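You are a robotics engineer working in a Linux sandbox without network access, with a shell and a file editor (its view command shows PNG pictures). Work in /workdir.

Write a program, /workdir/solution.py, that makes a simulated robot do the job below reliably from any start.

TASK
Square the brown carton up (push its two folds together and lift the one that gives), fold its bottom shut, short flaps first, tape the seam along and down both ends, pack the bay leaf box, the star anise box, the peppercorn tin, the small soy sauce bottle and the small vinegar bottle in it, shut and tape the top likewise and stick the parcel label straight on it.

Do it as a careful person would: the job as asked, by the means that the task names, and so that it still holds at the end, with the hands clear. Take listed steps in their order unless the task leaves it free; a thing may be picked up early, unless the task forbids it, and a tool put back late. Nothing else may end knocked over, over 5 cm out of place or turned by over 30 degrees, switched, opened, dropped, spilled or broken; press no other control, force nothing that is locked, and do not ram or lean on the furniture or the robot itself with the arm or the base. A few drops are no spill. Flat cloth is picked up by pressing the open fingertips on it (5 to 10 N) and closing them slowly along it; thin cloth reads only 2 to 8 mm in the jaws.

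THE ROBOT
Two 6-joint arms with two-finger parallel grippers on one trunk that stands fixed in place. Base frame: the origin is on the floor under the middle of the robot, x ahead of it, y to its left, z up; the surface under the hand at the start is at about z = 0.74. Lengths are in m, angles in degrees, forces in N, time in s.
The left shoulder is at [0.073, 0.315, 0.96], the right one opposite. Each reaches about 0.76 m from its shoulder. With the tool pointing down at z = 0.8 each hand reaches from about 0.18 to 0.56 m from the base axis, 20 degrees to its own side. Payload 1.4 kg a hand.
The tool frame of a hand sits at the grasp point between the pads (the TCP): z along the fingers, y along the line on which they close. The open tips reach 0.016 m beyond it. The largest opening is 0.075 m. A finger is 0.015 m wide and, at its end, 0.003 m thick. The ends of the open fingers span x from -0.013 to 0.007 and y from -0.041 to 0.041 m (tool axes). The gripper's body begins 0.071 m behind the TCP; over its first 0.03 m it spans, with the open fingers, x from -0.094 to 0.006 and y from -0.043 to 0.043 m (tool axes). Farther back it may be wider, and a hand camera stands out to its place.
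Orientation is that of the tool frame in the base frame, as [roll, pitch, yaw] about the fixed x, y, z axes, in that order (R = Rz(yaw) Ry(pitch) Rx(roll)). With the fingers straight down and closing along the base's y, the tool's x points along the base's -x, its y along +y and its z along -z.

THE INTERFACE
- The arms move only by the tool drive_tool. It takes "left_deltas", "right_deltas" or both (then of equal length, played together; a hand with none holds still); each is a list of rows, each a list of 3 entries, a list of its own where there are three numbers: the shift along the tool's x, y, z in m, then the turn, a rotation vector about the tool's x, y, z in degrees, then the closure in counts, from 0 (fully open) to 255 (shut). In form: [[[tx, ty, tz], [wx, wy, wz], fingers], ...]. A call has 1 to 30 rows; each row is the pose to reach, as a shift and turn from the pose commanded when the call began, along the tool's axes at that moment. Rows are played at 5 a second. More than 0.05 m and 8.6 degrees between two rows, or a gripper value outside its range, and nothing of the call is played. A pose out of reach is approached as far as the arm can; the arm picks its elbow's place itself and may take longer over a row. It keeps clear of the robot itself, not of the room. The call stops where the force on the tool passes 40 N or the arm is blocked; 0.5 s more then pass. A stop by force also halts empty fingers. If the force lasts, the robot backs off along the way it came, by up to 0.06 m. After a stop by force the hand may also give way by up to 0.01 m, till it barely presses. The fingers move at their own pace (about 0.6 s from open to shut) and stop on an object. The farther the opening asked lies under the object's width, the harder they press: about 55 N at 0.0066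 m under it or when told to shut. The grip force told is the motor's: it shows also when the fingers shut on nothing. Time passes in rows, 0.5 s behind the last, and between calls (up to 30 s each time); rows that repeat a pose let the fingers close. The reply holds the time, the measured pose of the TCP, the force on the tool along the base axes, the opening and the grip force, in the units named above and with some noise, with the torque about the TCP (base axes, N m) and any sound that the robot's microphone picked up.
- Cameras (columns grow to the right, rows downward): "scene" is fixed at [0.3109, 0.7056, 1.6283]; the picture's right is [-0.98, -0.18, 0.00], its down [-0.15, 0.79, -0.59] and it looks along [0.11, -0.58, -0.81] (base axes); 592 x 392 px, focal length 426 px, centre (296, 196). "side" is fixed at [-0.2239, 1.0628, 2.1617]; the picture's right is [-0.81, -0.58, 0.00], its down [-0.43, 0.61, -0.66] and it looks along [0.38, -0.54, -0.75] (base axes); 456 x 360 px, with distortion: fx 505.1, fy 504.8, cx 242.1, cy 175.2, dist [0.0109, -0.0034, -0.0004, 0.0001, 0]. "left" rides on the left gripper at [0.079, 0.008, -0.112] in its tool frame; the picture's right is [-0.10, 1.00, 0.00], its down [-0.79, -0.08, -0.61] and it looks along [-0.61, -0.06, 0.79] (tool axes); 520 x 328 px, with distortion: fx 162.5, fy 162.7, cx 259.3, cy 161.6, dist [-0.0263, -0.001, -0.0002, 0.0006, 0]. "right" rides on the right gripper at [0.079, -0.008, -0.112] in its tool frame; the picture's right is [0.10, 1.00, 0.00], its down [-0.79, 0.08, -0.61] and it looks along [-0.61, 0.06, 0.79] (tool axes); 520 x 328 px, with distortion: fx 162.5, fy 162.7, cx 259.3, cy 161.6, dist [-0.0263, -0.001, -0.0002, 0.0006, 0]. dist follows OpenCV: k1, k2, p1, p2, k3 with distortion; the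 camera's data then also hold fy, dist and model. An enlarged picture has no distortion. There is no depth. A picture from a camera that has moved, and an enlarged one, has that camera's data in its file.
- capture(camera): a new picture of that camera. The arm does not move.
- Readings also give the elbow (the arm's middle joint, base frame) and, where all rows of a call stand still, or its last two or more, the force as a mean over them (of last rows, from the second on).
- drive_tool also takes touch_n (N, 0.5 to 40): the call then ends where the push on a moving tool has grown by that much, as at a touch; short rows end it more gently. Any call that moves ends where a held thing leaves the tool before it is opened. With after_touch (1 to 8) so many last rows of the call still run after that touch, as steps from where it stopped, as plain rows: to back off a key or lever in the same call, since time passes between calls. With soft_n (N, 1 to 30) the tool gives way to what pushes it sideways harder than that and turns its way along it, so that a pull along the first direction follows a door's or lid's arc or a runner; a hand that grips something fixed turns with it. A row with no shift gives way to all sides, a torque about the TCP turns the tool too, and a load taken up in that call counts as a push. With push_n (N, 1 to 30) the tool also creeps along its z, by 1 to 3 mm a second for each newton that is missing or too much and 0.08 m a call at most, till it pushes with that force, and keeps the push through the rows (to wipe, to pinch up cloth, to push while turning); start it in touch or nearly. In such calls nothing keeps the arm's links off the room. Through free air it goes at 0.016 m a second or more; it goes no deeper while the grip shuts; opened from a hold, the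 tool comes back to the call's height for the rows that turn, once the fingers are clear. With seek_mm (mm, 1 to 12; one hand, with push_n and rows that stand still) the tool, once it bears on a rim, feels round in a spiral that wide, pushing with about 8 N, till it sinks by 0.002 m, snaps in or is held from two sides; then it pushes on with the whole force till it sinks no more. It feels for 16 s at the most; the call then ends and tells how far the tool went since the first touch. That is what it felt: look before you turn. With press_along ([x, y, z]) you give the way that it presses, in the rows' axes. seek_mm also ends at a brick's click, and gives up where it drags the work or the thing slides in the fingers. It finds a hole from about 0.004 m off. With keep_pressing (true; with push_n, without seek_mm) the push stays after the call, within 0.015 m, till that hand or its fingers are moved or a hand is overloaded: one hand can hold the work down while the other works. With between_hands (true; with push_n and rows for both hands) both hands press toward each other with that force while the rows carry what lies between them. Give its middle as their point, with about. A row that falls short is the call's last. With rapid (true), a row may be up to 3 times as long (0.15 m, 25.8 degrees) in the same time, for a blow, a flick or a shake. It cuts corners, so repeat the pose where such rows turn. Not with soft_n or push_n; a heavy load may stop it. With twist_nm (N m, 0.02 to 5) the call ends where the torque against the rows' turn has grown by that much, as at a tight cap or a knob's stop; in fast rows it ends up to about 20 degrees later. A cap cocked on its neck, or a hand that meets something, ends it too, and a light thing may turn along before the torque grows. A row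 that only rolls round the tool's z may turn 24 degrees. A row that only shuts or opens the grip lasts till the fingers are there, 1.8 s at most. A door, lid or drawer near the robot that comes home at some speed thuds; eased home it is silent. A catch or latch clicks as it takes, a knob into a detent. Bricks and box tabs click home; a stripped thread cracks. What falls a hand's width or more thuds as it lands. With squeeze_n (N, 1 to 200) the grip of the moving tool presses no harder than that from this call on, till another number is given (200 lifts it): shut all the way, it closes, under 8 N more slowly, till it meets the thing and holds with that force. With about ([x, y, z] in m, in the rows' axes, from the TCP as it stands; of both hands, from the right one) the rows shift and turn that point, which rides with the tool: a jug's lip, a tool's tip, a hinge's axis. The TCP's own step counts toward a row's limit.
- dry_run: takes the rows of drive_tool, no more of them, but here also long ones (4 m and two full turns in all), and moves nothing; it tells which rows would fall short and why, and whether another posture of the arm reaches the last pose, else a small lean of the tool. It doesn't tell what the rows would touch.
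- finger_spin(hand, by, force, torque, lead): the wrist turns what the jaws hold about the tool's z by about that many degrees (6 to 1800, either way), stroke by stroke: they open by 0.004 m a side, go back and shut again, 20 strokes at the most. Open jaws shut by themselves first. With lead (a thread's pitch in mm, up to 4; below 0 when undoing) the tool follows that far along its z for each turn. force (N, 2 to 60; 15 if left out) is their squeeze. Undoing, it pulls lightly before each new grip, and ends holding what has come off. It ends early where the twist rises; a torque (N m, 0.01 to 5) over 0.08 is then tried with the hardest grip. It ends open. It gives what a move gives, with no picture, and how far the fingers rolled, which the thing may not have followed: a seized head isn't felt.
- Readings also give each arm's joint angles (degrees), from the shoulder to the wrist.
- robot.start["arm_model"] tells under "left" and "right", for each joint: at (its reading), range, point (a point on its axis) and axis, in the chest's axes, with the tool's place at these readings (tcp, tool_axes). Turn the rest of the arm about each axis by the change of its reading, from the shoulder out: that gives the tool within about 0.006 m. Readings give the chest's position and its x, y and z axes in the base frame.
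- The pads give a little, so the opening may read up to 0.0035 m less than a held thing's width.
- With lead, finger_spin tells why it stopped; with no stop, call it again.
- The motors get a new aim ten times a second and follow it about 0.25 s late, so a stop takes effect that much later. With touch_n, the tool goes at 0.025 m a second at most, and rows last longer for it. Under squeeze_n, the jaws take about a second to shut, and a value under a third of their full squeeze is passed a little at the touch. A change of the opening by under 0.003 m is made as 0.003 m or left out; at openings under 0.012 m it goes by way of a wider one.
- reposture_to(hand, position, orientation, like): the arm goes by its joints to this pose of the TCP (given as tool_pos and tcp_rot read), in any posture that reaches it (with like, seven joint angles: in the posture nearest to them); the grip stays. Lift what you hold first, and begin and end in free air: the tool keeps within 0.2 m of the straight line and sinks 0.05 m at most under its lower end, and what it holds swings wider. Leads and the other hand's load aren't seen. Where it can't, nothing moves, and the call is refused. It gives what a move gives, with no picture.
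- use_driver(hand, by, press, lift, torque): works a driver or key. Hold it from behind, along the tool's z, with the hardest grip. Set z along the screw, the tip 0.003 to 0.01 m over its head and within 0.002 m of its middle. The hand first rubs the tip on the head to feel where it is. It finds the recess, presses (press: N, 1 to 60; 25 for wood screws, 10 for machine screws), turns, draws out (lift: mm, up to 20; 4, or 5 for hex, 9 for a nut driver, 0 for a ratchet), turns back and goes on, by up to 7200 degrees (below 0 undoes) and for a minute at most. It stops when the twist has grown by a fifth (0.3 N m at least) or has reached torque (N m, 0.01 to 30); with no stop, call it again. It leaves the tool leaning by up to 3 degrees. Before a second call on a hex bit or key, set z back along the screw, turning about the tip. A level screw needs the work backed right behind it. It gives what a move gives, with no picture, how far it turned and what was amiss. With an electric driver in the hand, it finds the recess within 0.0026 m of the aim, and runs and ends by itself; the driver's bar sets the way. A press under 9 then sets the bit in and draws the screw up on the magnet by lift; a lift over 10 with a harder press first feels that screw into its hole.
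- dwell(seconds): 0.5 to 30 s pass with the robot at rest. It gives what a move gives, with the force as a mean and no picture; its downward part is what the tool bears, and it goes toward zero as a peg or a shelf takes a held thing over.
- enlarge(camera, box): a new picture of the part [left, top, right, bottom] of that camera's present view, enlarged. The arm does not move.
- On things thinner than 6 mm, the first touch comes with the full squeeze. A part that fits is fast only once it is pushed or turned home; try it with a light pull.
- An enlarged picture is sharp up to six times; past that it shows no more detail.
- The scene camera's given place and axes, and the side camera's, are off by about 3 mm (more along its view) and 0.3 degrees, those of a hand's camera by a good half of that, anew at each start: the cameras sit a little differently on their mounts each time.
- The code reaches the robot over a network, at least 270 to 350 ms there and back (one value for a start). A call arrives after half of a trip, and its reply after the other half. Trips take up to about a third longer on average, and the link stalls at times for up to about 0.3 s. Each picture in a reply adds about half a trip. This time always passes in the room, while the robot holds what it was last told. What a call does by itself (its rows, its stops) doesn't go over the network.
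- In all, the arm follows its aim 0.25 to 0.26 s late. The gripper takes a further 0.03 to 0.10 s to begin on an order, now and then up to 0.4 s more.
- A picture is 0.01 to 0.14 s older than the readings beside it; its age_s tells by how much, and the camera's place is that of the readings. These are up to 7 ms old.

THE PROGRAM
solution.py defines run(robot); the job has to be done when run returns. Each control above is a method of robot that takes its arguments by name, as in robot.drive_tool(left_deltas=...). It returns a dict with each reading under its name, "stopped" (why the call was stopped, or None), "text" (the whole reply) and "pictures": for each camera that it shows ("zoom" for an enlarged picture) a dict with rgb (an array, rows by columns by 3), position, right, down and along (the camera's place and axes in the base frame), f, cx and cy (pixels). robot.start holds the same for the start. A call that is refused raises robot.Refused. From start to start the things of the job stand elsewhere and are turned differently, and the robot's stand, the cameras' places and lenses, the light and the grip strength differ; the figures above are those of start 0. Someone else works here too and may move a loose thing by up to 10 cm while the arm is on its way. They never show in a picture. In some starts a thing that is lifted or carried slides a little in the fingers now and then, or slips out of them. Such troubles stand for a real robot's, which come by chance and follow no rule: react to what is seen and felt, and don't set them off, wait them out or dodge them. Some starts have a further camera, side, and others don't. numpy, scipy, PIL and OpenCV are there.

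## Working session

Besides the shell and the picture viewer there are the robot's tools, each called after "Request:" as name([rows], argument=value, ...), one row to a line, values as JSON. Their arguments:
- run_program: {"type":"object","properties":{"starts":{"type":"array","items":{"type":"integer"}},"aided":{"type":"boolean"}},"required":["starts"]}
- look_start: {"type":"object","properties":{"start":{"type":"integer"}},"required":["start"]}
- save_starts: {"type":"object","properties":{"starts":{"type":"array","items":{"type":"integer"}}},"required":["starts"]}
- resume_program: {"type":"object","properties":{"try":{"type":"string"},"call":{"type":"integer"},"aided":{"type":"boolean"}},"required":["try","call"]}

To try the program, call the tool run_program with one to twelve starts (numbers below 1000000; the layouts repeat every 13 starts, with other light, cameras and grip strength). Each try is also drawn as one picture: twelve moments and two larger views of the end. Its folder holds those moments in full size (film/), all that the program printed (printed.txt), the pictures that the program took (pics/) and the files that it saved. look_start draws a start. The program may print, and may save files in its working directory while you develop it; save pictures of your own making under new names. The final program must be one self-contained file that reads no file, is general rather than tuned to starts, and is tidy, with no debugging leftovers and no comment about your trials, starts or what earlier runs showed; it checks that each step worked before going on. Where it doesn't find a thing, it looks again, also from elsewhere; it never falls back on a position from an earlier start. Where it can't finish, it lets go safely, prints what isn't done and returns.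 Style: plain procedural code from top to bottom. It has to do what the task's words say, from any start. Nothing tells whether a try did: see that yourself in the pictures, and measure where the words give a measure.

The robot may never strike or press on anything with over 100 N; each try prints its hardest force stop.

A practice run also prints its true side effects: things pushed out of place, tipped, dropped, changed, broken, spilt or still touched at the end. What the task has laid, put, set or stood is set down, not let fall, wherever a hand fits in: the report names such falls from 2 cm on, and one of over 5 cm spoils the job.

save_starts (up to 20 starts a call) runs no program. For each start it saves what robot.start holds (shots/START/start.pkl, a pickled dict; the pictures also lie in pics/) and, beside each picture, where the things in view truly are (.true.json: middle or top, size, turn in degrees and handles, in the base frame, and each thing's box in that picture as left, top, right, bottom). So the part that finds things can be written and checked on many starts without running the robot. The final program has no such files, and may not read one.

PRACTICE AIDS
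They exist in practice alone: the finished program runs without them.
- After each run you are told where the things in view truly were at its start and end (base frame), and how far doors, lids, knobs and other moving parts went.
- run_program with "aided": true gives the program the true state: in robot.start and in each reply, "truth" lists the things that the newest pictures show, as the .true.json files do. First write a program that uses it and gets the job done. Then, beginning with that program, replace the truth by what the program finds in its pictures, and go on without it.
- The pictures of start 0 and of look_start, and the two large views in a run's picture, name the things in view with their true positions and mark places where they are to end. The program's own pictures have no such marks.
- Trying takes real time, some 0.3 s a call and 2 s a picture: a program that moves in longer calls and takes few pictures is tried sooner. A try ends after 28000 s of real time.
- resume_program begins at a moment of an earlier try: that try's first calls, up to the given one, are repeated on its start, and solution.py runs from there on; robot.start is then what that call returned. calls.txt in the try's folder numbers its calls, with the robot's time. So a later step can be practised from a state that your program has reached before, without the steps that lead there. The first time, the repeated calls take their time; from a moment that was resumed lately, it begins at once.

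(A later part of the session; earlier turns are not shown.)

```bash
cd /workdir; cat new/e_things.py; cat dev/dev.py | head -150
```

```text
# ---------------------------------------------------------------- finding the coloured things

def patch(colour, middle, u, v, step=0.005):
    """Probes (place, normal, area, colour) on a rectangle with half sides u and v; it faces along u x v."""
    a, b = (np.linspace(-1, 1, 2 * max(2, round(2 * np.linalg.norm(w) / step)) + 1)[1::2] for w in (u, v))
    places = (middle + a[:, None, None] * u + b[:, None] * v).reshape(-1, 3)
    normal = np.cross(u, v)
    return np.column_stack([places, np.tile([*unit(normal), 4 * np.linalg.norm(normal) / len(places), COLOURS.index(colour)], (len(places), 1))])


def brick(colour, low, high, faces="xXyYZ", step=0.005):
    middle, half = (np.array(high) + low) / 2, np.diag(np.subtract(high, low)) / 2
    parts = []
    for face in faces:
        k, sign = "xyz".index(face.lower()), 1 if face.isupper() else -1
        parts.append(patch(colour, middle + sign * half[k], sign * half[(k + 1) % 3], half[(k + 2) % 3], step))
    return np.vstack(parts)


def frame_of(colour, low, high, wide, z=0.0):
    """Probes on a flat band round a rectangle."""
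    (x0, y0), (x1, y1) = low, high
    sides = [(x0 - wide, y0, x0, y1), (x1, y0, x1 + wide, y1), (x0, y0 - wide, x1, y0), (x0, y1, x1, y1 + wide)]
    return np.vstack([brick(colour, [a, b, z - 0.001], [c, d, z], "Z", 0.008) for a, b, c, d in sides])


def turned(profile, middle=NONE, step=0.004):
    """Probes on a turned shape; its profile is a list of (colour, radius, height, next radius, next height), going up and in."""
    rows = []
    for colour, r0, z0, r1, z1 in profile:
        length = math.hypot(r1 - r0, z1 - z0)
        rings = max(1, round(length / step))
        for s in (np.arange(rings) + 0.5) / rings:
            r, z = r0 + s * (r1 - r0), z0 + s * (z1 - z0)
            n = max(5, round(2 * math.pi * r / step))
            for a in (np.arange(n) + s * rings) * 360 / n:
                out = np.array([cos(a), sin(a), 0])
                rows.append([*(middle + r * out + z * UP), *((out * (z1 - z0) + UP * (r0 - r1)) / length), 2 * math.pi * r / n * length / rings, COLOURS.index(colour)])
    return np.array(rows)


def spice_box(colour, size):
    x, y, z = np.array(size) / 2
    return np.vstack([brick(colour, [-x, -y, -z], [x, y, z], "xXyYz"), brick(colour, [-x, y / 2, 0], [x, y, z], "Z"), brick("bright", [-x, -y, 0], [x, y / 2, z], "Z")])


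def weighed(probes, factor):
    return probes * [1, 1, 1, 1, 1, 1, factor, 1]


def bottle(cap, contents):
    body = [("white", 0.022, 0.005, 0.022, 0.039), (cap, 0.022, 0.039, 0.022, 0.046), (contents, 0.022, 0.047, 0.02, 0.058), (contents, 0.02, 0.058, 0.0135, 0.066)]
    return np.vstack([turned(body, -0.0405 * UP), weighed(turned([(cap, 0.0125, 0.067, 0.0125, 0.081), (cap, 0.0125, 0.081, 0, 0.081)], -0.0405 * UP, 0.003), 4)])


COLOURS = ["bright", "white", "green", "blue", "red", "orange", "roll", "purple", "dark", "wood", "table", "other", "dull"]
GOODS = {
    "bay leaf box": dict(size=np.array([0.048, 0.085, 0.032]), round=False, probes=spice_box("green", [0.048, 0.085, 0.032])),
    "star anise box": dict(size=np.array([0.045, 0.065, 0.04]), round=False, probes=spice_box("orange", [0.045, 0.065, 0.04])),
    "peppercorn tin": dict(size=np.array([0.05, 0.05, 0.056]), round=True, probes=turned(
        [("white", 0.024, 0.004, 0.024, 0.036), ("dark", 0.024, 0.038, 0.024, 0.043), ("white", 0.025, 0.045, 0.025, 0.056), ("white", 0.025, 0.056, 0, 0.056),
         ("other", 0.035, 0.064, 0.029, 0.056)], -0.028 * UP)),
    "small soy sauce bottle": dict(size=np.array([0.044, 0.044, 0.081]), round=True, probes=bottle("green", "dark")),
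    "small vinegar bottle": dict(size=np.array([0.044, 0.044, 0.081]), round=True, probes=bottle("blue", "wood"))}
HUB = np.array([0.039, 0.01, 0.0])
GUN_PROBES = np.vstack([brick("red", [-0.1535, -0.028, -0.018], [-0.03, -0.006, 0.018], "xyYZ", 0.006),
                        turned([("red", 0.037, 0.028, 0, 0.028)], HUB, 0.006),
                        weighed(turned([("roll", 0.053, -0.022, 0.053, 0.025), ("roll", 0.053, 0.025, 0.04, 0.025)], HUB, 0.006), 0.4)])
LABEL_PROBES = brick("bright", [-0.038, -0.057, -0.001], [0.038, 0.057, 0], "Z")
HALF_LABEL_PROBES = np.vstack([LABEL_PROBES, weighed(frame_of("dull", [-0.038, -0.057], [0.038, 0.057], 0.012), 2)])
HALF_LABEL_PROBES = HALF_LABEL_PROBES[HALF_LABEL_PROBES[:, 1] > 0]
FEEDER_PROBES = np.vstack([brick("dark", [-0.058, -0.026, -0.075], [0.058, 0.082, 0], "xXY", 0.012), brick("dark", [-0.058, 0.059, -0.01], [0.058, 0.082, 0], "Z"),
                           brick("dark", [-0.058, -0.026, -0.01], [-0.04, 0.059, 0], "Z"), brick("dark", [0.04, -0.026, -0.01], [0.058, 0.059, 0], "Z")])
TRAY_PROBES = np.vstack([frame_of("purple", [-0.08, -0.14], [0.08, 0.14], 0.013), frame_of("wood", [-0.1, -0.16], [0.1, 0.16], 0.008)])
BOARD = pose(NONE, aim([-sin(60), 0, cos(60)], UP))
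BOARD_PROBES = np.vstack([frame_of("white", [-0.2, 0.012], [0.2, 0.293], 0.012), frame_of("other", [-0.212, 0], [0.212, 0.305], 0.02),
                          weighed(brick("white", [-0.2, 0, -0.001], [0.2, 0.3, 0], "Z", 0.02), 0.3)])
TABLE_GRID = np.stack([*np.meshgrid(np.arange(0.3, 0.75, 0.01), np.arange(-0.6, 0.65, 0.01))], -1).reshape(-1, 2)


def ramp(value, none, full):
    return np.clip((value - none) / (full - none), 0, 1)


def colours(picture):
    """For each of the colours a map of how much of it there is; the table's wood is the standard for hue and brightness."""
    if "colours" not in picture:
        logs = np.log(cv2.GaussianBlur(picture["rgb"].astype(np.float32), (0, 0), 0.7) + 8)
        hues = np.dstack([logs[..., 0] - logs[..., 1], logs[..., 2] - logs[..., 1], logs.mean(2)])
        spots = np.column_stack([TABLE_GRID, np.full(len(TABLE_GRID), TABLE)])
        wood = sample(hues, project(picture, spots[in_sight(picture, spots)])[0])
        wood = wood[(np.abs(wood[:, 0] - 0.28) < 0.17) & (np.abs(wood[:, 1] + 0.39) < 0.17)]
        known = S.setdefault("wood", {})
        if len(wood) > 150:
            known[picture["camera"]] = np.r_[np.median(wood[:, :2], 0), np.percentile(wood[:, 2], 60)]
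        a, b, light = (hues - known.get(picture["camera"], [0.27, -0.39, 4.8])).astype(np.float32).transpose(2, 0, 1)
        grey = ramp(np.hypot(a + 0.18, b - 0.29), 0.25, 0.14)
        maps = dict(
            bright=ramp(light, -0.1, 0.2) * ramp(b - a, 0.12, 0.25), white=grey * ramp(light, -0.85, -0.5),
            green=ramp(a, -0.25, -0.38) * ramp(b + a, 0.05, -0.1), blue=ramp(b, 0.42, 0.55) * ramp(a, -0.15, -0.28),
            red=ramp(a, 0.03, 0.15) * ramp(a + b, 0.25, 0.45) * ramp(b - a, 0.4, 0.2), orange=ramp(a, 0.08, 0.2) * ramp(b, 0.25, 0.1),
            roll=ramp(a - b, 0.08, 0.25), purple=ramp(b, 0.38, 0.52) * ramp(a, -0.2, -0.08),
            dark=ramp(light, -0.1, -0.35) * ramp(b, 0, 0.12) * ramp(b, 0.58, 0.45), wood=ramp(np.hypot(a, b), 0.26, 0.14))
        maps["table"] = maps["wood"] * ramp(light, -0.65, -0.4)
        maps["other"] = 1 - maps["white"] * ramp(light, -0.3, 0)
        maps["dull"] = 1 - maps["bright"]
        picture["colours"] = np.vstack([(255 * maps[name]).astype(np.uint8) for name in COLOURS])
    return picture["colours"]


def hue_at(picture, uv, colour):
    """From -1 (not this colour) to 1, at some pixels."""
    return sample(colours(picture), uv + np.multiply.outer(colour, [0, len(picture["rgb"])])) / np.float32(127.5) - 1


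def fineness(picture, place):
    """How much a picture counts for something at this place, by the size of its pixels and the doubt about its camera."""
    distance = project(picture, place)[1]
    return 1 / (2 * (distance / picture["f"]) ** 2 + (0.002 + 0.003 * distance) ** 2)


def best_views(pictures, places, count):
    """The few pictures that show some places best, each with its share of the say."""
    weights = np.array([(in_sight(picture, places).mean() + 0.01) * fineness(picture, places.mean(0)) for picture in pictures])
    best = np.argsort(-weights)[:count]
    return [(pictures[k], weights[k] / weights[best].sum()) for k in best]


def colour_match(picture, probes, T):
    """How well a picture agrees with a thing's probes at each of many poses, from -1 to 1; the more is hidden, the nearer to 0."""
    turn = T[:, :3, :3].transpose(0, 2, 1)
    places = T[:, None, :3, 3] + probes[:, :3] @ turn
    uv, distance = project(picture, places)
    facing = ((probes[:, 3:6] @ turn) * (picture["T"][:3, 3] - places)).sum(-1) / distance
    weight = probes[:, 6] * np.maximum(facing - 0.1, 0)
    seen = sample(picture["sight"], uv, cv2.INTER_NEAREST) > distance + 0.01
    return (weight * seen * hue_at(picture, uv, probes[:, 7])).sum(1) / ((weight * (0.5 + 0.5 * seen)).sum(1) + 0.03 * probes[:, 6].sum())


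def best_of(score, guess, spread, rounds=7, n=150):
    """Improves a guess of some numbers by trying many near it; returns them with their score."""
    dice, guess, cover = np.random.default_rng(0), np.array(guess, float), np.diag(np.square(spread))
    for _ in range(rounds):
        tries = dice.multivariate_normal(guess, cover, n)
        tries[0] = guess
        good = tries[np.argsort(-score(tries))[:n // 8]]
        guess, cover = good.mean(0), 0.25 * cover + np.cov(good.T)
    return guess, score(guess[None])[0]


def flat_poses(numbers, z):
    return pose(np.column_stack([numbers[:, :2], np.full(len(numbers), z)]), rot(UP, numbers[:, 2]))


def lattice(low, high, step, yaws):
    return np.stack(np.meshgrid(np.arange(low[0], high[0], step), np.arange(low[1], high[1], step), yaws), -1).reshape(-1, 3)


def peaks(numbers, scores, count, gap):
    """The best few of many poses that are not beside one another."""
    picks, scores = [], scores.copy()
    for _ in range(count):
        picks.append(numbers[scores.argmax()])
        scores[np.linalg.norm((numbers - picks[-1])[:, :3] * [1, 1, 0.0008], axis=1) < gap] = -9
    return picks


def beside(numbers, old):
    """Which of some poses are at an old place, if there is one."""
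    return np.linalg.norm(numbers[..., :2] - (9 if old is None else old[:2, 3]), axis=-1) < 0.025


def find(pictures, probes, z, low, high, yaws, step=0.012, rest=np.eye(4), old=None):
    """The pose (x, y and yaw within bounds) at which a thing best fits the pictures, and how well it fits the best of them; its old place is favoured."""
    few, numbers = probes[np.random.default_rng(0).choice(len(probes), 100, p=probes[:, 6] / probes[:, 6].sum())], lattice(low, high, step, yaws)
    few[:, 6] = 1
    views = best_views(pictures, flat_poses(numbers[::37], z)[:, :3, 3], 8)
    parts = np.array_split(flat_poses(numbers, z) @ rest, 1 + len(numbers) // 4000)
    rough = sum(share ** 0.5 * np.concatenate([colour_match(picture, few, T) for T in parts]) for picture, share in views)
    results = []
    for start in peaks(numbers, rough, 4, 2 * step) + peaks(numbers, rough + 9 * beside(numbers, old), old is not None, 0):
        views = best_views(pictures, apply(flat_poses(start[None], z)[0] @ rest, few[:, :3]), 5)

        def score(tries):
            return sum(share * colour_match(picture, probes[::1 + len(probes) // 400], flat_poses(tries, z) @ rest) for picture, share in views)

        results.append(best_of(score, start, [0.6 * step, 0.6 * step, 8 if len(yaws) > 1 else 0.01]))
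    D["pooled"] = np.sort([result[1] for result in results])[::-1].round(2)  #dbg
    numbers = max(results, key=lambda result: result[1] + 0.2 * beside(result[0], old))[0]
    T = flat_poses(numbers[None], z) @ rest
    return T[0], max(colour_match(picture, probes, T)[0] for picture in pictures)


# ---------------------------------------------------------------- the table and the flat carton, seen from above

CELL, CORNER = 0.002, np.array([0.1, -0.9])
CELLS = CORNER + CELL * np.stack(np.meshgrid(np.arange(340), np.arange(720), indexing="ij"), -1)


def from_above(pictures, z, values):
    """The mean, over the pictures that see each cell of a level, of values(picture, the cells' pixels, which of them are seen); and its weight."""
    places, total, weights = np.dstack([CELLS, np.full(CELLS.shape[:2], z)]), 0, 0
    for picture in pictures:
        uv, distance = project(picture, places)
        seen = (sample(picture["sight"], uv, cv2.INTER_NEAREST) > distance + 0.01).astype(np.float32)
        weight = seen * np.minimum(picture["f"] * (picture["T"][2, 3] - z) / distance ** 2 / 600, 1) ** 2
        total, weights = total + weight * values(picture, uv, seen), weights + weight
    return (total / (weights + 0.01)).astype(np.float32), weights


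def table_edges(pictures):
    """The x of the table's near edge and the y of its right edge."""
    bare = from_above(pictures, TABLE, lambda picture, uv, seen: hue_at(picture, uv, COLOURS.index("table")))[0]
    x, y = CELLS[:, 0, 0], CELLS[0, :, 1]
    near = x[np.cumsum(np.percentile(bare[:, np.abs(y) < 0.45], 60, axis=1) - 0.3).argmin()]
    return near, y[np.cumsum(np.percentile(bare[(x > near + 0.02) & (x < near + 0.45)], 85, axis=0) - 0.3).argmin()]


def dark_lines(picture, uv, seen):
    light = seen * np.log(sample(picture["rgb"][..., 0].astype(np.float32), uv) + 8)
    wide, narrow = (cv2.GaussianBlur(light, (0, 0), size) / (cv2.GaussianBlur(seen, (0, 0), size) + 1e-4) for size in (4, 0.8))
    return np.clip(wide - narrow, -0.15, 0.15)


def flat_fits(pictures, low, high, height):
    """The best few poses of the flat carton, by its outline, creases and slots, if its top is at some height; each with its score."""
    lines = from_above(pictures, TABLE + height, dark_lines)[0]
    dark, busy = np.clip(lines / 0.03, -1, 1), np.minimum(cv2.blur(np.abs(lines), (5, 5)) / 0.02, 1)
    lengthwise = np.vstack([np.linspace([x, 0.1, 0], [x, -0.25, 0], 14) for x in (-0.126, -0.0505, 0.0505, 0.126)])
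    crosswise = np.vstack([np.linspace([-0.12, y, 0], [0.12, y, 0], 12) for y in (0.11, -0.038, -0.042, -0.26)])
    plain = np.array([[x, y, 0] for x in (-0.09, -0.02, 0.02, 0.09) for y in (0.08, 0.035, -0.01, -0.07, -0.12, -0.17, -0.22)])

    def score(tries):
        T = flat_poses(tries, 0)
        return sum(weight * sample(image, ((T[:, None, :2, 3] + P @ T[:, :2, :3].transpose(0, 2, 1) - CORNER) / CELL)[..., ::-1]).mean(1)
                   for weight, image, P in ((0.55, dark, lengthwise), (0.55, dark, crosswise), (-0.4, busy, plain)))

    tries = lattice(low, high, 0.004, np.arange(-24, 25, 2))
    starts = peaks(tries, np.concatenate([score(part) for part in np.array_split(tries, 30)]), 3, 0.03)
    return [best_of(score, start, [0.003, 0.003, 1.5]) for start in starts]


def find_flat(pictures, low, high, old):
    """A frame under the middle of the flat carton's lower long wall, and how clearly that shows."""
    fits = [(numbers, score + 0.05 * beside(numbers, old)) for height in (0.008, 0.012, 0.016, 0.02) for numbers, score in flat_fits(pictures, low, high, height)]
    best, score = max(fits, key=lambda fit: fit[1])
    rival = max([other for numbers, other in fits if np.linalg.norm((numbers - best) * [1, 1, 0.003]) > 0.025] + [0])
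    D["pooled"] = np.round([score, rival], 2)  #dbg
    return flat_poses(best[None], TABLE)[0], score + 2 * (score - rival)
# ---------------------------------------------------------------- development only
import resource, pickle, copy, os, sys, time, traceback
np.set_printoptions(precision=3, suppress=True, linewidth=220)
LOG = open("log.txt", "w"); SHOTS = []; D = dict(truth={}, fresh={}, shift=np.zeros(3), n=0, kept=[])
def mm(v): return np.round(np.asarray(v) * 1000).astype(int) if np.ndim(v) else round(v * 1000)
def log(*a):
    print(" ".join(" ".join(str(x) for x in a).split()).replace("[ ", "["), file=LOG, flush=True)
def said(): return " ".join(l for l in S["reply"]["text"].split("\n") if not l.startswith(("left", "right", "chest", "time")))
def after_call(paths):
    s = re.sub(r"stops so far: \d+(, the hardest at \d+ N)? ?", "", said())
    if s and s not in ("heard: rip",) and "roll_to" not in [f.name for f in traceback.extract_stack()]: log("   said", S["reply"]["time_s"], s[:200])
    if "out of reach" in S["reply"]["text"]:
        log("   REACH", [l[:420] for l in S["reply"]["text"].split("\n") if "reach" in l], [(inverse(READ[h], S["sent"][h]).round(), inverse(READ[h], read_pose(h)).round()) for h in paths])
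    D["rips"] = D.get("rips", 0) + s.count("rip")
def note(reply):
    D["fresh"] = {t["name"]: t for t in reply.get("truth") or []}; D["truth"].update(D["fresh"]); D["recent"] = {**D.get("recent", {}), **D["fresh"]}
def after_look(reply, picture): note(reply)
def aided(): return bool(D["truth"])
TRUE_NAMES = {"gun": "red tape gun", "label": "parcel label", "carton": "brown carton"}
def true_miss(name, T):
    t = D["truth"].get(TRUE_NAMES.get(name, name))
    if not t: return ""
    e = T[:2, 3] - t["centre"][:2]
    if name == "carton" and not S["upper"]: D["shift"] = np.r_[e, 0]
    return f"miss {mm(e)} {wrap(yaw_of(T) - t['yaw'] - 90 * (name == 'carton')):.0f}"
def keep(tag, im):
    im = cv2.resize(np.ascontiguousarray(im[..., ::-1]), (520, 344), interpolation=cv2.INTER_AREA)
    cv2.putText(im, tag, (4, 16), cv2.FONT_HERSHEY_SIMPLEX, 0.55, (0, 255, 255), 2); SHOTS.append(im)
    k = (len(SHOTS) - 1) // 9 * 9; ims = SHOTS[k:k + 9]; n = 3 if len(ims) > 4 else 2
    ims = ims + [np.zeros_like(im)] * (-len(ims) % n)
    cv2.imwrite(f"m{k//9}.jpg", np.vstack([np.hstack(ims[i:i + n]) for i in range(0, len(ims), n)]), [1, 88])
def shot(tag, camera=None, place=None, radius=0.2):
    camera = camera or list(S["whole"])[-1]
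    camera = camera if camera in HANDS or camera in S["whole"] else "scene"
    place = S["things"]["carton"][:3, 3] + 0.03 * UP if place is None else place
    picture = look(camera, place, radius); keep(tag, picture["rgb"]); return picture
def peek(camera="scene"): note(S["robot"].capture(camera=camera))
def true_carton():
    """The carton's pose from the truth, shifted into the program's own frame; its way up is what the program believes."""
    B, f = S["things"]["carton"], D["recent"]
    t = f.get("brown carton inside")
    if abs(B[2, 2]) > 0.9 and not t and "brown carton" in f:
        t = f["brown carton"]; yaw, mine = t["yaw"] + 90, yaw_of(B)
        xy = min((np.array(t["centre"][:2]) + s * 0.0768 * rot(UP, yaw)[:2, 0] for s in (1, -1)), key=lambda p: np.linalg.norm(p - B[:2, 3]))
    elif abs(B[2, 2]) > 0.9 and t:
        xy, yaw = np.array(t["top"][:2]), t["yaw"] + 90; mine = yaw_of(B)
    elif abs(B[2, 1]) > 0.9 and "brown carton" in f:
        t = f["brown carton"]; yaw, mine = t["yaw"], yaw_of(B)
        xy = min((np.array(t["centre"][:2]) + s * 0.0768 * rot(UP, yaw)[:2, 0] for s in (1, -1)), key=lambda p: np.linalg.norm(p - B[:2, 3]))
    elif abs(B[2, 0]) > 0.9 and "brown carton" in f:
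        t = f["brown carton"]; xy, yaw = np.array(t["centre"][:2]), t["yaw"] + 90; mine = math.degrees(math.atan2(-B[1, 2], -B[0, 2]))
    else: return None
    return pose([*(xy + D["shift"][:2]), B[2, 3]], rot(UP, wrap(yaw - mine, 180)) @ B[:3, :3])
def truth_line(tag=None, camera=None):
    if tag and not aided(): shot(tag, camera)
    if not (aided() and (CHATTY or tag)): return ""
    D["recent"] = {}
    shot(tag, camera) if tag else peek()
    f = D["recent"]; t = f.get("brown carton inside") or f.get("brown carton"); s = ""
    if t: s = f"c={mm(np.array((t.get('top') or t['centre'])) + D['shift'])} y={t['yaw'] + 90:.0f} t={f.get('brown carton', {}).get('tilt', '')} "
    for n in ("left", "right", "back"):
        if f"brown carton {n} wall" in f: s += f"{n[0]}w={f[f'brown carton {n} wall']['now']:.0f} "; break
    for end in ("bottom", "top"):
        s += end[0].upper() + ":" + ",".join(f"{n[0]}{f[k]['now']:.0f}" for n in ("left", "right", "front", "back") for k in [f"brown carton {n} {end} flap"] if k in f) + " "
    return s
def record(tag, pictures):
    D["n"] += 1
    pickle.dump(dict(tag=tag, pictures=[{k: v for k, v in p.items() if k != "colours"} for p in pictures], truth=D["recent"], shift=D["shift"], true=true_carton() if aided() and S["upper"] else None, all=D["truth"],
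                     S={k: S.get(k) for k in ("things", "upper", "lower", "edges", "wood")}), open(f"rec{D['n']:02d}.pkl", "wb"))
def skip(n):
    if n == 0 and RESUME:
        robot = S["robot"]; state, arm, read, d = pickle.load(open(f"/workdir/runs/{RESUME[0]}/ck{RESUME[1]}.pkl", "rb"))
        S.update(state, robot=robot); ARM.update(arm); READ.update(read); D.update(d, n=0)
    if n == 0 and not RESUME: note(S["robot"].start)
    return bool(RESUME) and n <= RESUME[1] or n > LAST
def checkpoint(n):
    wait(0.5); log(f"CHECK {n} {STEPS[n][0]} t={S['reply']['time_s']} cpu={time.process_time():.0f} {time.strftime('%H:%M')} {resource.getrusage(0).ru_maxrss >> 10}MB")
    pickle.dump(({k: v for k, v in S.items() if k not in ("robot", "last seen in")}, ARM, READ, D), open(f"ck{n}.pkl", "wb"))
def failed(trouble, tries):
    log("FAILED", trouble, traceback.format_exc().split("\n")[-12:-2:2])
    log("  last:", [l[:260] for l in S["reply"]["text"].split("\n") if "reach" in l or "stop" in l or "joint" in l])
    if "carton" in S["things"]:
        for camera in S["whole"]: shot("failed", camera, radius=0.3)
    return tries >= GIVE_UP
GIVE_UP = 1
_load_arms = load_arms
def load_arms(start):
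    if RESUME:
        state, arm, read, d = pickle.load(open(f"/workdir/runs/{RESUME[0]}/ck{RESUME[1]}.pkl", "rb")); ARM.update(arm); READ.update(read)
    else: _load_arms(start)
def true_roller(look=True):
    if look and not (aided() and CHATTY): return ""
    if look: D["recent"] = {}; peek(list(S["whole"])[-1])
    t = D["recent"].get("red tape gun"); B = true_carton()
    if not t or B is None: return ""
    G = here("right") @ inv(WORKING); c = np.array(t["centre"]); d = np.array(t["handles"][0]) - c
    R = Rot.align_vectors([unit(d), G[:3, 2]], [unit([-0.094, -0.017, 0]), [0, 0, 1]], [100, 1])[0].as_matrix()
    return f"true {mm(apply(inv(B), c + D['shift'] + R @ ROLLER))} box {mm(apply(inv(S['things']['carton']), B[:3, 3])[:2])}"

def carton_seen(pictures, B, fits):
    before = S["things"]["carton"]; T = true_carton() if aided() else None; best = max(fits, key=lambda f: f[2])
    miss = "" if T is None else f"miss {mm(B[:2, 3] - T[:2, 3])} {rotvec(B[:3, :3] @ T[:3, :3].T)[2]:.0f}"
    log("  carton", mm(B[:2, 3]), "moved", mm(B[:2, 3] - before[:2, 3]), round(apart(before, B)[1]), f"sh={best[1]:.0f}" * bool(abs(best[1]) > 2), *D.pop("fits"), miss, "" if best[2] > 0.13 else "UNCLEAR", "" if best is fits[0] else "OTHER WAY")
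    if best[2] < 0.17 or best is not fits[0] or T is not None and apart(B, T)[0] > 0.008: record(traceback.extract_stack()[-3].name, pictures)
_glance = glance
def glance(*a, **k):
    D["recent"] = {}
    return _glance(*a, **k)
def record_gun(tag):
    if not aided(): return
    D["recent"] = {}; G = here("right") @ inv(WORKING); P = [look(c, G[:3, 3], 0.2) for c in S["whole"]] + [look(h) for h in HANDS]
    log("  gun at", tag, mm(apply(inv(S["things"]["carton"]) @ G, ROLLER)), true_roller(False)); D["n"] += 1
    pickle.dump(dict(tag=tag, pictures=P, truth=D["recent"], shift=D["shift"], right=here("right"), B=S["things"]["carton"], wood=S["wood"]), open(f"gun{D['n']:02d}.pkl", "wb"))
def search_seen(name, pictures, T, score):
    t = D["truth"].get(TRUE_NAMES.get(name, name))
    if "edges" in S and (score < 0.5 or t and np.linalg.norm(T[:2, 3] - t["centre"][:2] - D["shift"][:2]) > 0.01): record(name, pictures)
_open_cameras = open_cameras
def open_cameras():
    _open_cameras()
    if aided() and round(S["robot"].start["left_tool_pos"][0] * 1e4) % 2 and "side" in S["whole"]:
        del S["whole"]["side"], S["stands"]["side"]; log("  NO SIDE")
```

```bash
cd /workdir; for d in runs/104_start*; do echo "== $d"; grep -E "label grip|label on|dab|anchored left" $d/log.txt | tail -8; ls $d | head -30 | tr '\n' ' ' | cut -c1-200; echo; done 2>&1 | head -120
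```

```text
== runs/104_start65
label grip [45 1 32 180] 0.8
label on [-14 -65] 39.3 0.18 miss [-101 -327] 32
label on [33 21] 6.9 0.67 miss [6 -30] 3
CHECK 11 lay the label on it t=1672.4 cpu=138 08:24 281MB
dab right 11 1.0
label on [0 1] 5.1 0.94 miss [-7 4] 0
CHECK 12 press the label on t=1764.9 cpu=140 08:26 281MB
calls.txt ck0.pkl ck1.pkl ck10.pkl ck11.pkl ck12.pkl ck13.pkl ck2.pkl ck3.pkl ck4.pkl ck5.pkl ck6.pkl ck7.pkl ck8.pkl ck9.pkl film film.png log.txt m0.jpg m1.jpg m2.jpg m3.jpg pics printed.txt rec01.p

== runs/104_start66
label grip [45 1 32 180] 0.71
label on [36 -53] 45.4 0.31 miss [-61 -360] 49
label on [33 22] 2.2 0.7 miss [3 -37] -1
CHECK 11 lay the label on it t=1665.9 cpu=136 08:23 281MB
dab right 11 0.88
label on [6 -2] 1.3 0.81 miss [-9 -4] -0
CHECK 12 press the label on t=1758.0 cpu=138 08:25 281MB
calls.txt ck0.pkl ck1.pkl ck10.pkl ck11.pkl ck12.pkl ck13.pkl ck2.pkl ck3.pkl ck4.pkl ck5.pkl ck6.pkl ck7.pkl ck8.pkl ck9.pkl film film.png log.txt m0.jpg m1.jpg m2.jpg m3.jpg pics printed.txt rec01.p

== runs/104_start67
label grip [-30 -1 24 180] 0.7
label on [18 -22] 12.0 0.37 miss [-98 -373] -19
label on [13 7] 1.0 0.76 miss [-5 -8] 2
CHECK 11 lay the label on it t=1650.9 cpu=136 08:23 280MB
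dab right 10 0.85
label on [3 6] -2.0 0.94 miss [-7 -2] 1
CHECK 12 press the label on t=1747.7 cpu=139 08:25 280MB
calls.txt ck0.pkl ck1.pkl ck10.pkl ck11.pkl ck12.pkl ck13.pkl ck2.pkl ck3.pkl ck4.pkl ck5.pkl ck6.pkl ck7.pkl ck8.pkl ck9.pkl film film.png log.txt m0.jpg m1.jpg m2.jpg pics printed.txt rec01.pkl solu

== runs/104_start68
label grip [30 1 32 180] 0.79
label on [9 -51] 35.2 0.16 miss [-40 -334] 36
label on [4 13] -1.3 0.85 miss [4 -1] 3
label on [5 7] -1.5 0.9 miss [3 -1] -0
CHECK 11 lay the label on it t=1713.9 cpu=158 08:24 299MB
dab left 10 1.0
label on [-1 7] -3.9 0.9 miss [5 2] 1
CHECK 12 press the label on t=1801.4 cpu=161 08:26 299MB
calls.txt ck0.pkl ck1.pkl ck10.pkl ck11.pkl ck12.pkl ck13.pkl ck2.pkl ck3.pkl ck4.pkl ck5.pkl ck6.pkl ck7.pkl ck8.pkl ck9.pkl film film.png log.txt m0.jpg m1.jpg m2.jpg m3.jpg pics printed.txt rec01.p

== runs/104_start69
calls.txt ck0.pkl ck1.pkl ck2.pkl ck3.pkl ck4.pkl ck5.pkl ck6.pkl film film.png log.txt m0.jpg m1.jpg pics printed.txt rec01.pkl rec02.pkl solution.py 

== runs/104_start70
label grip [45 1 32 180] 0.66
label on [14 -51] 37.2 0.2 miss [-58 -358] 23
label on [1 -1] 12.3 0.64 miss [-6 -3] 5
CHECK 11 lay the label on it t=1625.3 cpu=144 08:21 298MB
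dab right 9 1.0
label on [-1 -3] 6.3 0.93 miss [-7 0] 0
CHECK 12 press the label on t=1718.7 cpu=147 08:23 298MB
calls.txt ck0.pkl ck1.pkl ck10.pkl ck11.pkl ck12.pkl ck13.pkl ck2.pkl ck3.pkl ck4.pkl ck5.pkl ck6.pkl ck7.pkl ck8.pkl ck9.pkl film film.png log.txt m0.jpg m1.jpg m2.jpg m3.jpg pics printed.txt rec01.p

== runs/104_start71
label grip [30 1 32 180] 0.68
label on [-44 -50] -18.7 0.07 miss [-84 -462] -7
label on [-3 6] 25.9 0.47 miss [0 -5] 20
CHECK 11 lay the label on it t=1776.9 cpu=153 08:26 299MB
dab left 10 0.9
label on [-4 -1] 5.0 0.94 miss [-6 -1] 0
CHECK 12 press the label on t=1872.0 cpu=156 08:28 299MB
calls.txt ck0.pkl ck1.pkl ck10.pkl ck11.pkl ck12.pkl ck13.pkl ck2.pkl ck3.pkl ck4.pkl ck5.pkl ck6.pkl ck7.pkl ck8.pkl ck9.pkl film film.png log.txt m0.jpg m1.jpg m2.jpg m3.jpg pics printed.txt rec01.p

== runs/104_start72
label grip [15 1 32 180] 0.68
label on [-13 -51] -35.7 0.18 miss [-60 -416] -28
label on [-5 5] 4.3 0.8 miss [2 2] 2
label on [-5 6] 3.1 0.85 miss [-1 0] 4
CHECK 11 lay the label on it t=1753.9 cpu=154 08:26 295MB
dab right 11 1.0
label on [-3 6] 0.5 0.94 miss [1 2] 1
CHECK 12 press the label on t=1851.6 cpu=158 08:28 295MB
calls.txt ck0.pkl ck1.pkl ck10.pkl ck11.pkl ck12.pkl ck13.pkl ck2.pkl ck3.pkl ck4.pkl ck5.pkl ck6.pkl ck7.pkl ck8.pkl ck9.pkl film film.png log.txt m0.jpg m1.jpg m2.jpg m3.jpg pics printed.txt rec01.p

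== runs/104_start73
calls.txt ck0.pkl ck1.pkl ck2.pkl ck3.pkl ck4.pkl ck5.pkl ck6.pkl film film.png log.txt m0.jpg m1.jpg m2.jpg pics printed.txt rec01.pkl rec02.pkl rec03.pkl rec04.pkl rec05.pkl rec06.pkl rec07.pkl rec0

== runs/104_start74
label grip [45 1 32 180] 0.81
label on [-9 -52] -35.8 0.2 miss [-50 -441] -42
label on [5 11] 11.7 0.7 miss [0 -3] 9
CHECK 11 lay the label on it t=1686.8 cpu=148 08:23 305MB
dab right 11 0.33
label on [3 8] 4.2 0.92 miss [-1 0] 1
CHECK 12 press the label on t=1781.7 cpu=151 08:25 305MB
calls.txt ck0.pkl ck1.pkl ck10.pkl ck11.pkl ck12.pkl ck13.pkl ck2.pkl ck3.pkl ck4.pkl ck5.pkl ck6.pkl ck7.pkl ck8.pkl ck9.pkl film film.png log.txt m0.jpg m1.jpg m2.jpg m3.jpg pics printed.txt rec01.p
```

```bash
cd /workdir; for n in 65 66 67 68 70 71 72 74; do echo "== $n"; sed -n '/CHECK 10/,/CHECK 11/p' runs/104_start$n/log.txt | cut -c1-170; done; sed -n '/CHECK 6/,$p' runs/104_start69/log.txt | cut -c1-220
```

```text
== 65
CHECK 10 move it off the tape gun's place t=1612.8 cpu=134 08:21 281MB
label grip [45 1 32 180] 0.8
seen label [0.452 -0.455 0.815] -94 0.65 miss [-9 4] 0 [0.64 0.64 0.64 0.63]
label on [-14 -65] 39.3 0.18 miss [-101 -327] 32
carton [490 -63] moved [-3 1] 0 0.27/0.33/343 miss [-4 6] 1
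label on [33 21] 6.9 0.67 miss [6 -30] 3
CHECK 11 lay the label on it t=1672.4 cpu=138 08:24 281MB
== 66
CHECK 10 move it off the tape gun's place t=1608.0 cpu=132 08:21 281MB
label grip [45 1 32 180] 0.71
seen label [0.484 -0.414 0.815] -89 0.84 miss [-10 -4] 1 [0.74 0.74 0.73 0.72]
label on [36 -53] 45.4 0.31 miss [-61 -360] 49
carton [499 -48] moved [-1 3] 1 0.23/0.31/262 miss [0 4] -1
label on [33 22] 2.2 0.7 miss [3 -37] -1
CHECK 11 lay the label on it t=1665.9 cpu=136 08:23 281MB
== 67
CHECK 10 move it off the tape gun's place t=1596.7 cpu=133 08:21 280MB
label grip [-30 -1 24 180] 0.7
seen label [0.465 -0.401 0.815] -98 0.65 miss [-11 2] 1 [0.65 0.64 0.64 0.32]
label on [18 -22] 12.0 0.37 miss [-98 -373] -19
carton [523 -14] moved [0 0] 0 0.27/0.37/329 miss [-3 4] -0
label on [13 7] 1.0 0.76 miss [-5 -8] 2
CHECK 11 lay the label on it t=1650.9 cpu=136 08:23 280MB
== 68
CHECK 10 move it off the tape gun's place t=1647.5 cpu=151 08:22 299MB
label grip [30 1 32 180] 0.79
seen label [0.446 -0.309 0.815] -90 0.69 miss [2 1] 0 [0.66 0.66 0.65 0.65]
label on [9 -51] 35.2 0.16 miss [-40 -334] 36
carton [440 65] moved [0 5] 0 0.22/0.29/272 miss [-1 2] -1
label on [4 13] -1.3 0.85 miss [4 -1] 3
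carton [434 65] moved [-5 0] 3 0.17/0.27/206 miss [2 0] -3
label on [5 7] -1.5 0.9 miss [3 -1] -0
CHECK 11 lay the label on it t=1713.9 cpu=158 08:24 299MB
== 70
CHECK 10 move it off the tape gun's place t=1563.7 cpu=140 08:19 298MB
label grip [45 1 32 180] 0.66
seen label [0.439 -0.51 0.815] -90 0.77 miss [-5 0] -0 [0.71 0.71 0.71 0.69]
label on [14 -51] 37.2 0.2 miss [-58 -358] 23
carton [445 -118] moved [1 2] 0 0.22/0.40/424 miss [1 2] -1
label on [1 -1] 12.3 0.64 miss [-6 -3] 5
REACH ["right hand out of reach, approached as far as the arm can: row 1 (row 1: the arm can't take that pose from this posture; short by 0.0 m and 3.0 degrees)"] [(array
CHECK 11 lay the label on it t=1625.3 cpu=144 08:21 298MB
== 71
CHECK 10 move it off the tape gun's place t=1710.7 cpu=149 08:24 299MB
label grip [30 1 32 180] 0.68
seen label [0.412 -0.512 0.815] -82 0.86 miss [-6 -2] 1 [0.72 0.71 0.71 0.71]
label on [-44 -50] -18.7 0.07 miss [-84 -462] -7
carton [453 23] moved [1 1] 0 0.25/0.32/445 miss [6 -4] -0
label on [-3 6] 25.9 0.47 miss [0 -5] 20
CHECK 11 lay the label on it t=1776.9 cpu=153 08:26 299MB
== 72
CHECK 10 move it off the tape gun's place t=1679.0 cpu=148 08:23 295MB
label grip [15 1 32 180] 0.68
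seen label [0.423 -0.469 0.815] -79 0.74 miss [2 -1] 2 [0.7 0.7 0.68 0.68]
label on [-13 -51] -35.7 0.18 miss [-60 -416] -28
carton [443 -8] moved [5 2] 1 0.26/0.33/482 miss [4 2] -0
label on [-5 5] 4.3 0.8 miss [2 2] 2
carton [434 -17] moved [-8 -8] 1 0.17/0.23/383 miss [-3 -2] 1
label on [-5 6] 3.1 0.85 miss [-1 0] 4
CHECK 11 lay the label on it t=1753.9 cpu=154 08:26 295MB
== 74
CHECK 10 move it off the tape gun's place t=1623.4 cpu=144 08:20 305MB
label grip [45 1 32 180] 0.81
seen label [0.494 -0.5 0.815] -98 0.81 miss [-2 2] -1 [0.72 0.71 0.71 0.59]
label on [-9 -52] -35.8 0.2 miss [-50 -441] -42
carton [496 7] moved [-1 2] 1 0.27/0.33/349 miss [1 3] -1
label on [5 11] 11.7 0.7 miss [0 -3] 9
CHECK 11 lay the label on it t=1686.8 cpu=148 08:23 305MB
CHECK 6 turn it over t=897.7 cpu=92 08:02 280MB
take peppercorn tin score 1.0 tool [0.439 -0.522 -0.731]
seen peppercorn tin [0.498 0.421 0.772] 0 0.55 miss [-7 4] -63 [0.53 0.53 0.53 0.53 0.3 ]
took 0.0487 [-1 0 -3]
carton [340 96] moved [0 -6] 0 0.24/0.61/161 miss [1 -4] -0
put [0 0 1] 0.0487
in peppercorn tin [-3 -4 -6]
take star anise box score 1.0 tool [0.567 -0.303 -0.766]
seen star anise box [0.498 0.328 0.764] 62 0.64 miss [-5 2] -1 [0.64 0.64 0.59 0.48 0.48]
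took 0.0441 [0 0 -1]
carton [341 96] moved [1 -1] 0 0.23/0.44/159 miss [1 -5] -0
put [0 -1 1] 0.0441
in star anise box [4 -4 -5]
take small vinegar bottle score 1.0 tool [0.492 -0.587 -0.643]
seen small vinegar bottle [0.594 0.371 0.784] 0 0.47 miss [-5 0] -63 [0.43 0.43 0.43 0.42 0.39]
took 0.042 [1 0 -1]
put [-1 0 1] 0.042
staging [280 400]
take small vinegar bottle score 0.87 tool [0.061 -0.106 -0.993]
seen small vinegar bottle [0.28 0.398 0.78 ] 0 0.68 miss [-6 2] 158 [0.6 0.59 0.59 0.13 0.11]
took 0.0255 [-1 -2 -2]
said 1043.1 stopped in row 6 (left hand): the held thing left the tool; the commanded pose is now the measured one
FAILED the arm stopped in row 6 (left hand): the held thing left the tool; the commanded pose is now the measured one [' File "solution.py", line 2292, in pack_good', ' ~~~~~~~~~^^^^^^^^^^^^^^^^^^^^^^^', ' return go("lef
last: ['left_joint angles: [-38.0, -3.6, 0.0, 123.3, 60.9, 82.2, 82.1]', 'right_joint angles: [-9.7, -24.9, 0.0, 119.1, 61.2, 86.0, -8.5]', "left joints allow a turn about the tool's z of: [220.0, -30.0]", 'stopped in ro
carton [338 99] moved [-2 3] 0 0.24/1.00/400 miss [-1 -1] -0
take small vinegar bottle score 0.87 tool [0.061 -0.106 -0.993]
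seen small vinegar bottle [0.338 0.42 0.762] 109 0.63 miss [-7 4] 17 [0.57 0.14 0.13 0.12]
take small vinegar bottle score -4.78 tool [-0.958 -0.267 -0.106]
FAILED the small vinegar bottle is out of reach [' step()', ' File "solution.py", line 2314, in pack', ' ~~~~~~~~~^^^^^^^^^^^^^^^^^^^^^', ' take_good(name, grip[None], [0])', ' File "solution.py", line 2227, in take_good
last: ['left_joint angles: [-37.8, -3.6, 0.0, 125.6, 57.5, 81.9, 81.9]', 'right_joint angles: [-9.6, -24.9, 0.0, 119.1, 61.2, 86.0, -8.4]', "left joints allow a turn about the tool's z of: [220.0, -30.0]"]
```

```bash
cd /workdir; for f in $(grep -l "left the tool" runs/*/log.txt); do echo "$f: $(grep -B2 -m1 "left the tool" $f | cut -c1-110 | tr '\n' '|')"; done | cut -c1-330; echo; ls runs | sed 's/_start.*//' | uniq -c | tail -30 | tr '\n' ' '
```

```text
runs/044_start13/log.txt: l134 l o=[ 3 -30 -13] e=[18 3 25] r o=[-6 5 -6] e=[ 9 -10 -1] c=[0.434, -0.029] y=-1 sh=103 l=12 r=0 f=1 b=-0|l138 l o=[-10 -30 -30] e=[18 -1 27] r o=[-12 12 -6] e=[ 7 -11 -1] c=[0.433, -0.029] y=-1 sh=102 l=8 r=0 f=1 b=|!! stopped stopped in row 4 (left hand): the held thing left the tool; the commande
runs/093_start2/log.txt: take small vinegar bottle score 1.0 tool [0.372 0.335 -0.866]|took 0.0338 [1 0 -1]|said 225.9 stopped in row 3 (left hand): the held thing left the tool; the commanded pose is now the measured |
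runs/102_start42/log.txt: seen gun [0.429 -0.155 0.769] -2 0.59 miss [-1 5] -2|gun grip [-2 -2 -2] [0.1 0. 0.1] 0.0218|said 107.4 stopped in row 4 (right hand): the held thing left the tool; the commanded pose is now the measured|
runs/103_start55/log.txt: seen small soy sauce bottle [0.615 0.624 0.784] 0 0.67 miss [6 4] -118 [0.56 0.33 0.32 0.31]|took 0.0253 [1 0 2]|said 1207.4 stopped in row 7 (left hand): the held thing left the tool; the commanded pose is now the measured|
runs/104_start66/log.txt: carton [488 -36] moved [2 -2] 0 0.29/0.49/300 miss [-1 0] 0|pinch ('right', 0.002, array([1, 1, 0]))|said 837.3 stopped in row 5 (right hand): the held thing left the tool; the commanded pose is now the measured|
runs/104_start69/log.txt: seen small vinegar bottle [0.28 0.398 0.78 ] 0 0.68 miss [-6 2] 158 [0.6 0.59 0.59 0.13 0.11]|took 0.0255 [-1 -2 -2]|said 1043.1 stopped in row 6 (left hand): the held thing left the tool; the commanded pose is now the measured|

      1 075       1 076       1 077       1 078       1 079       1 080       1 081       1 082       1 083       1 084       1 085       1 086       1 087       1 088       1 089       1 090       1 091       3 092       6 093       1 094       1 095       1 096       1 097       6 098       1 099       1 100       1 101       8 102      10 103      10 104 
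```

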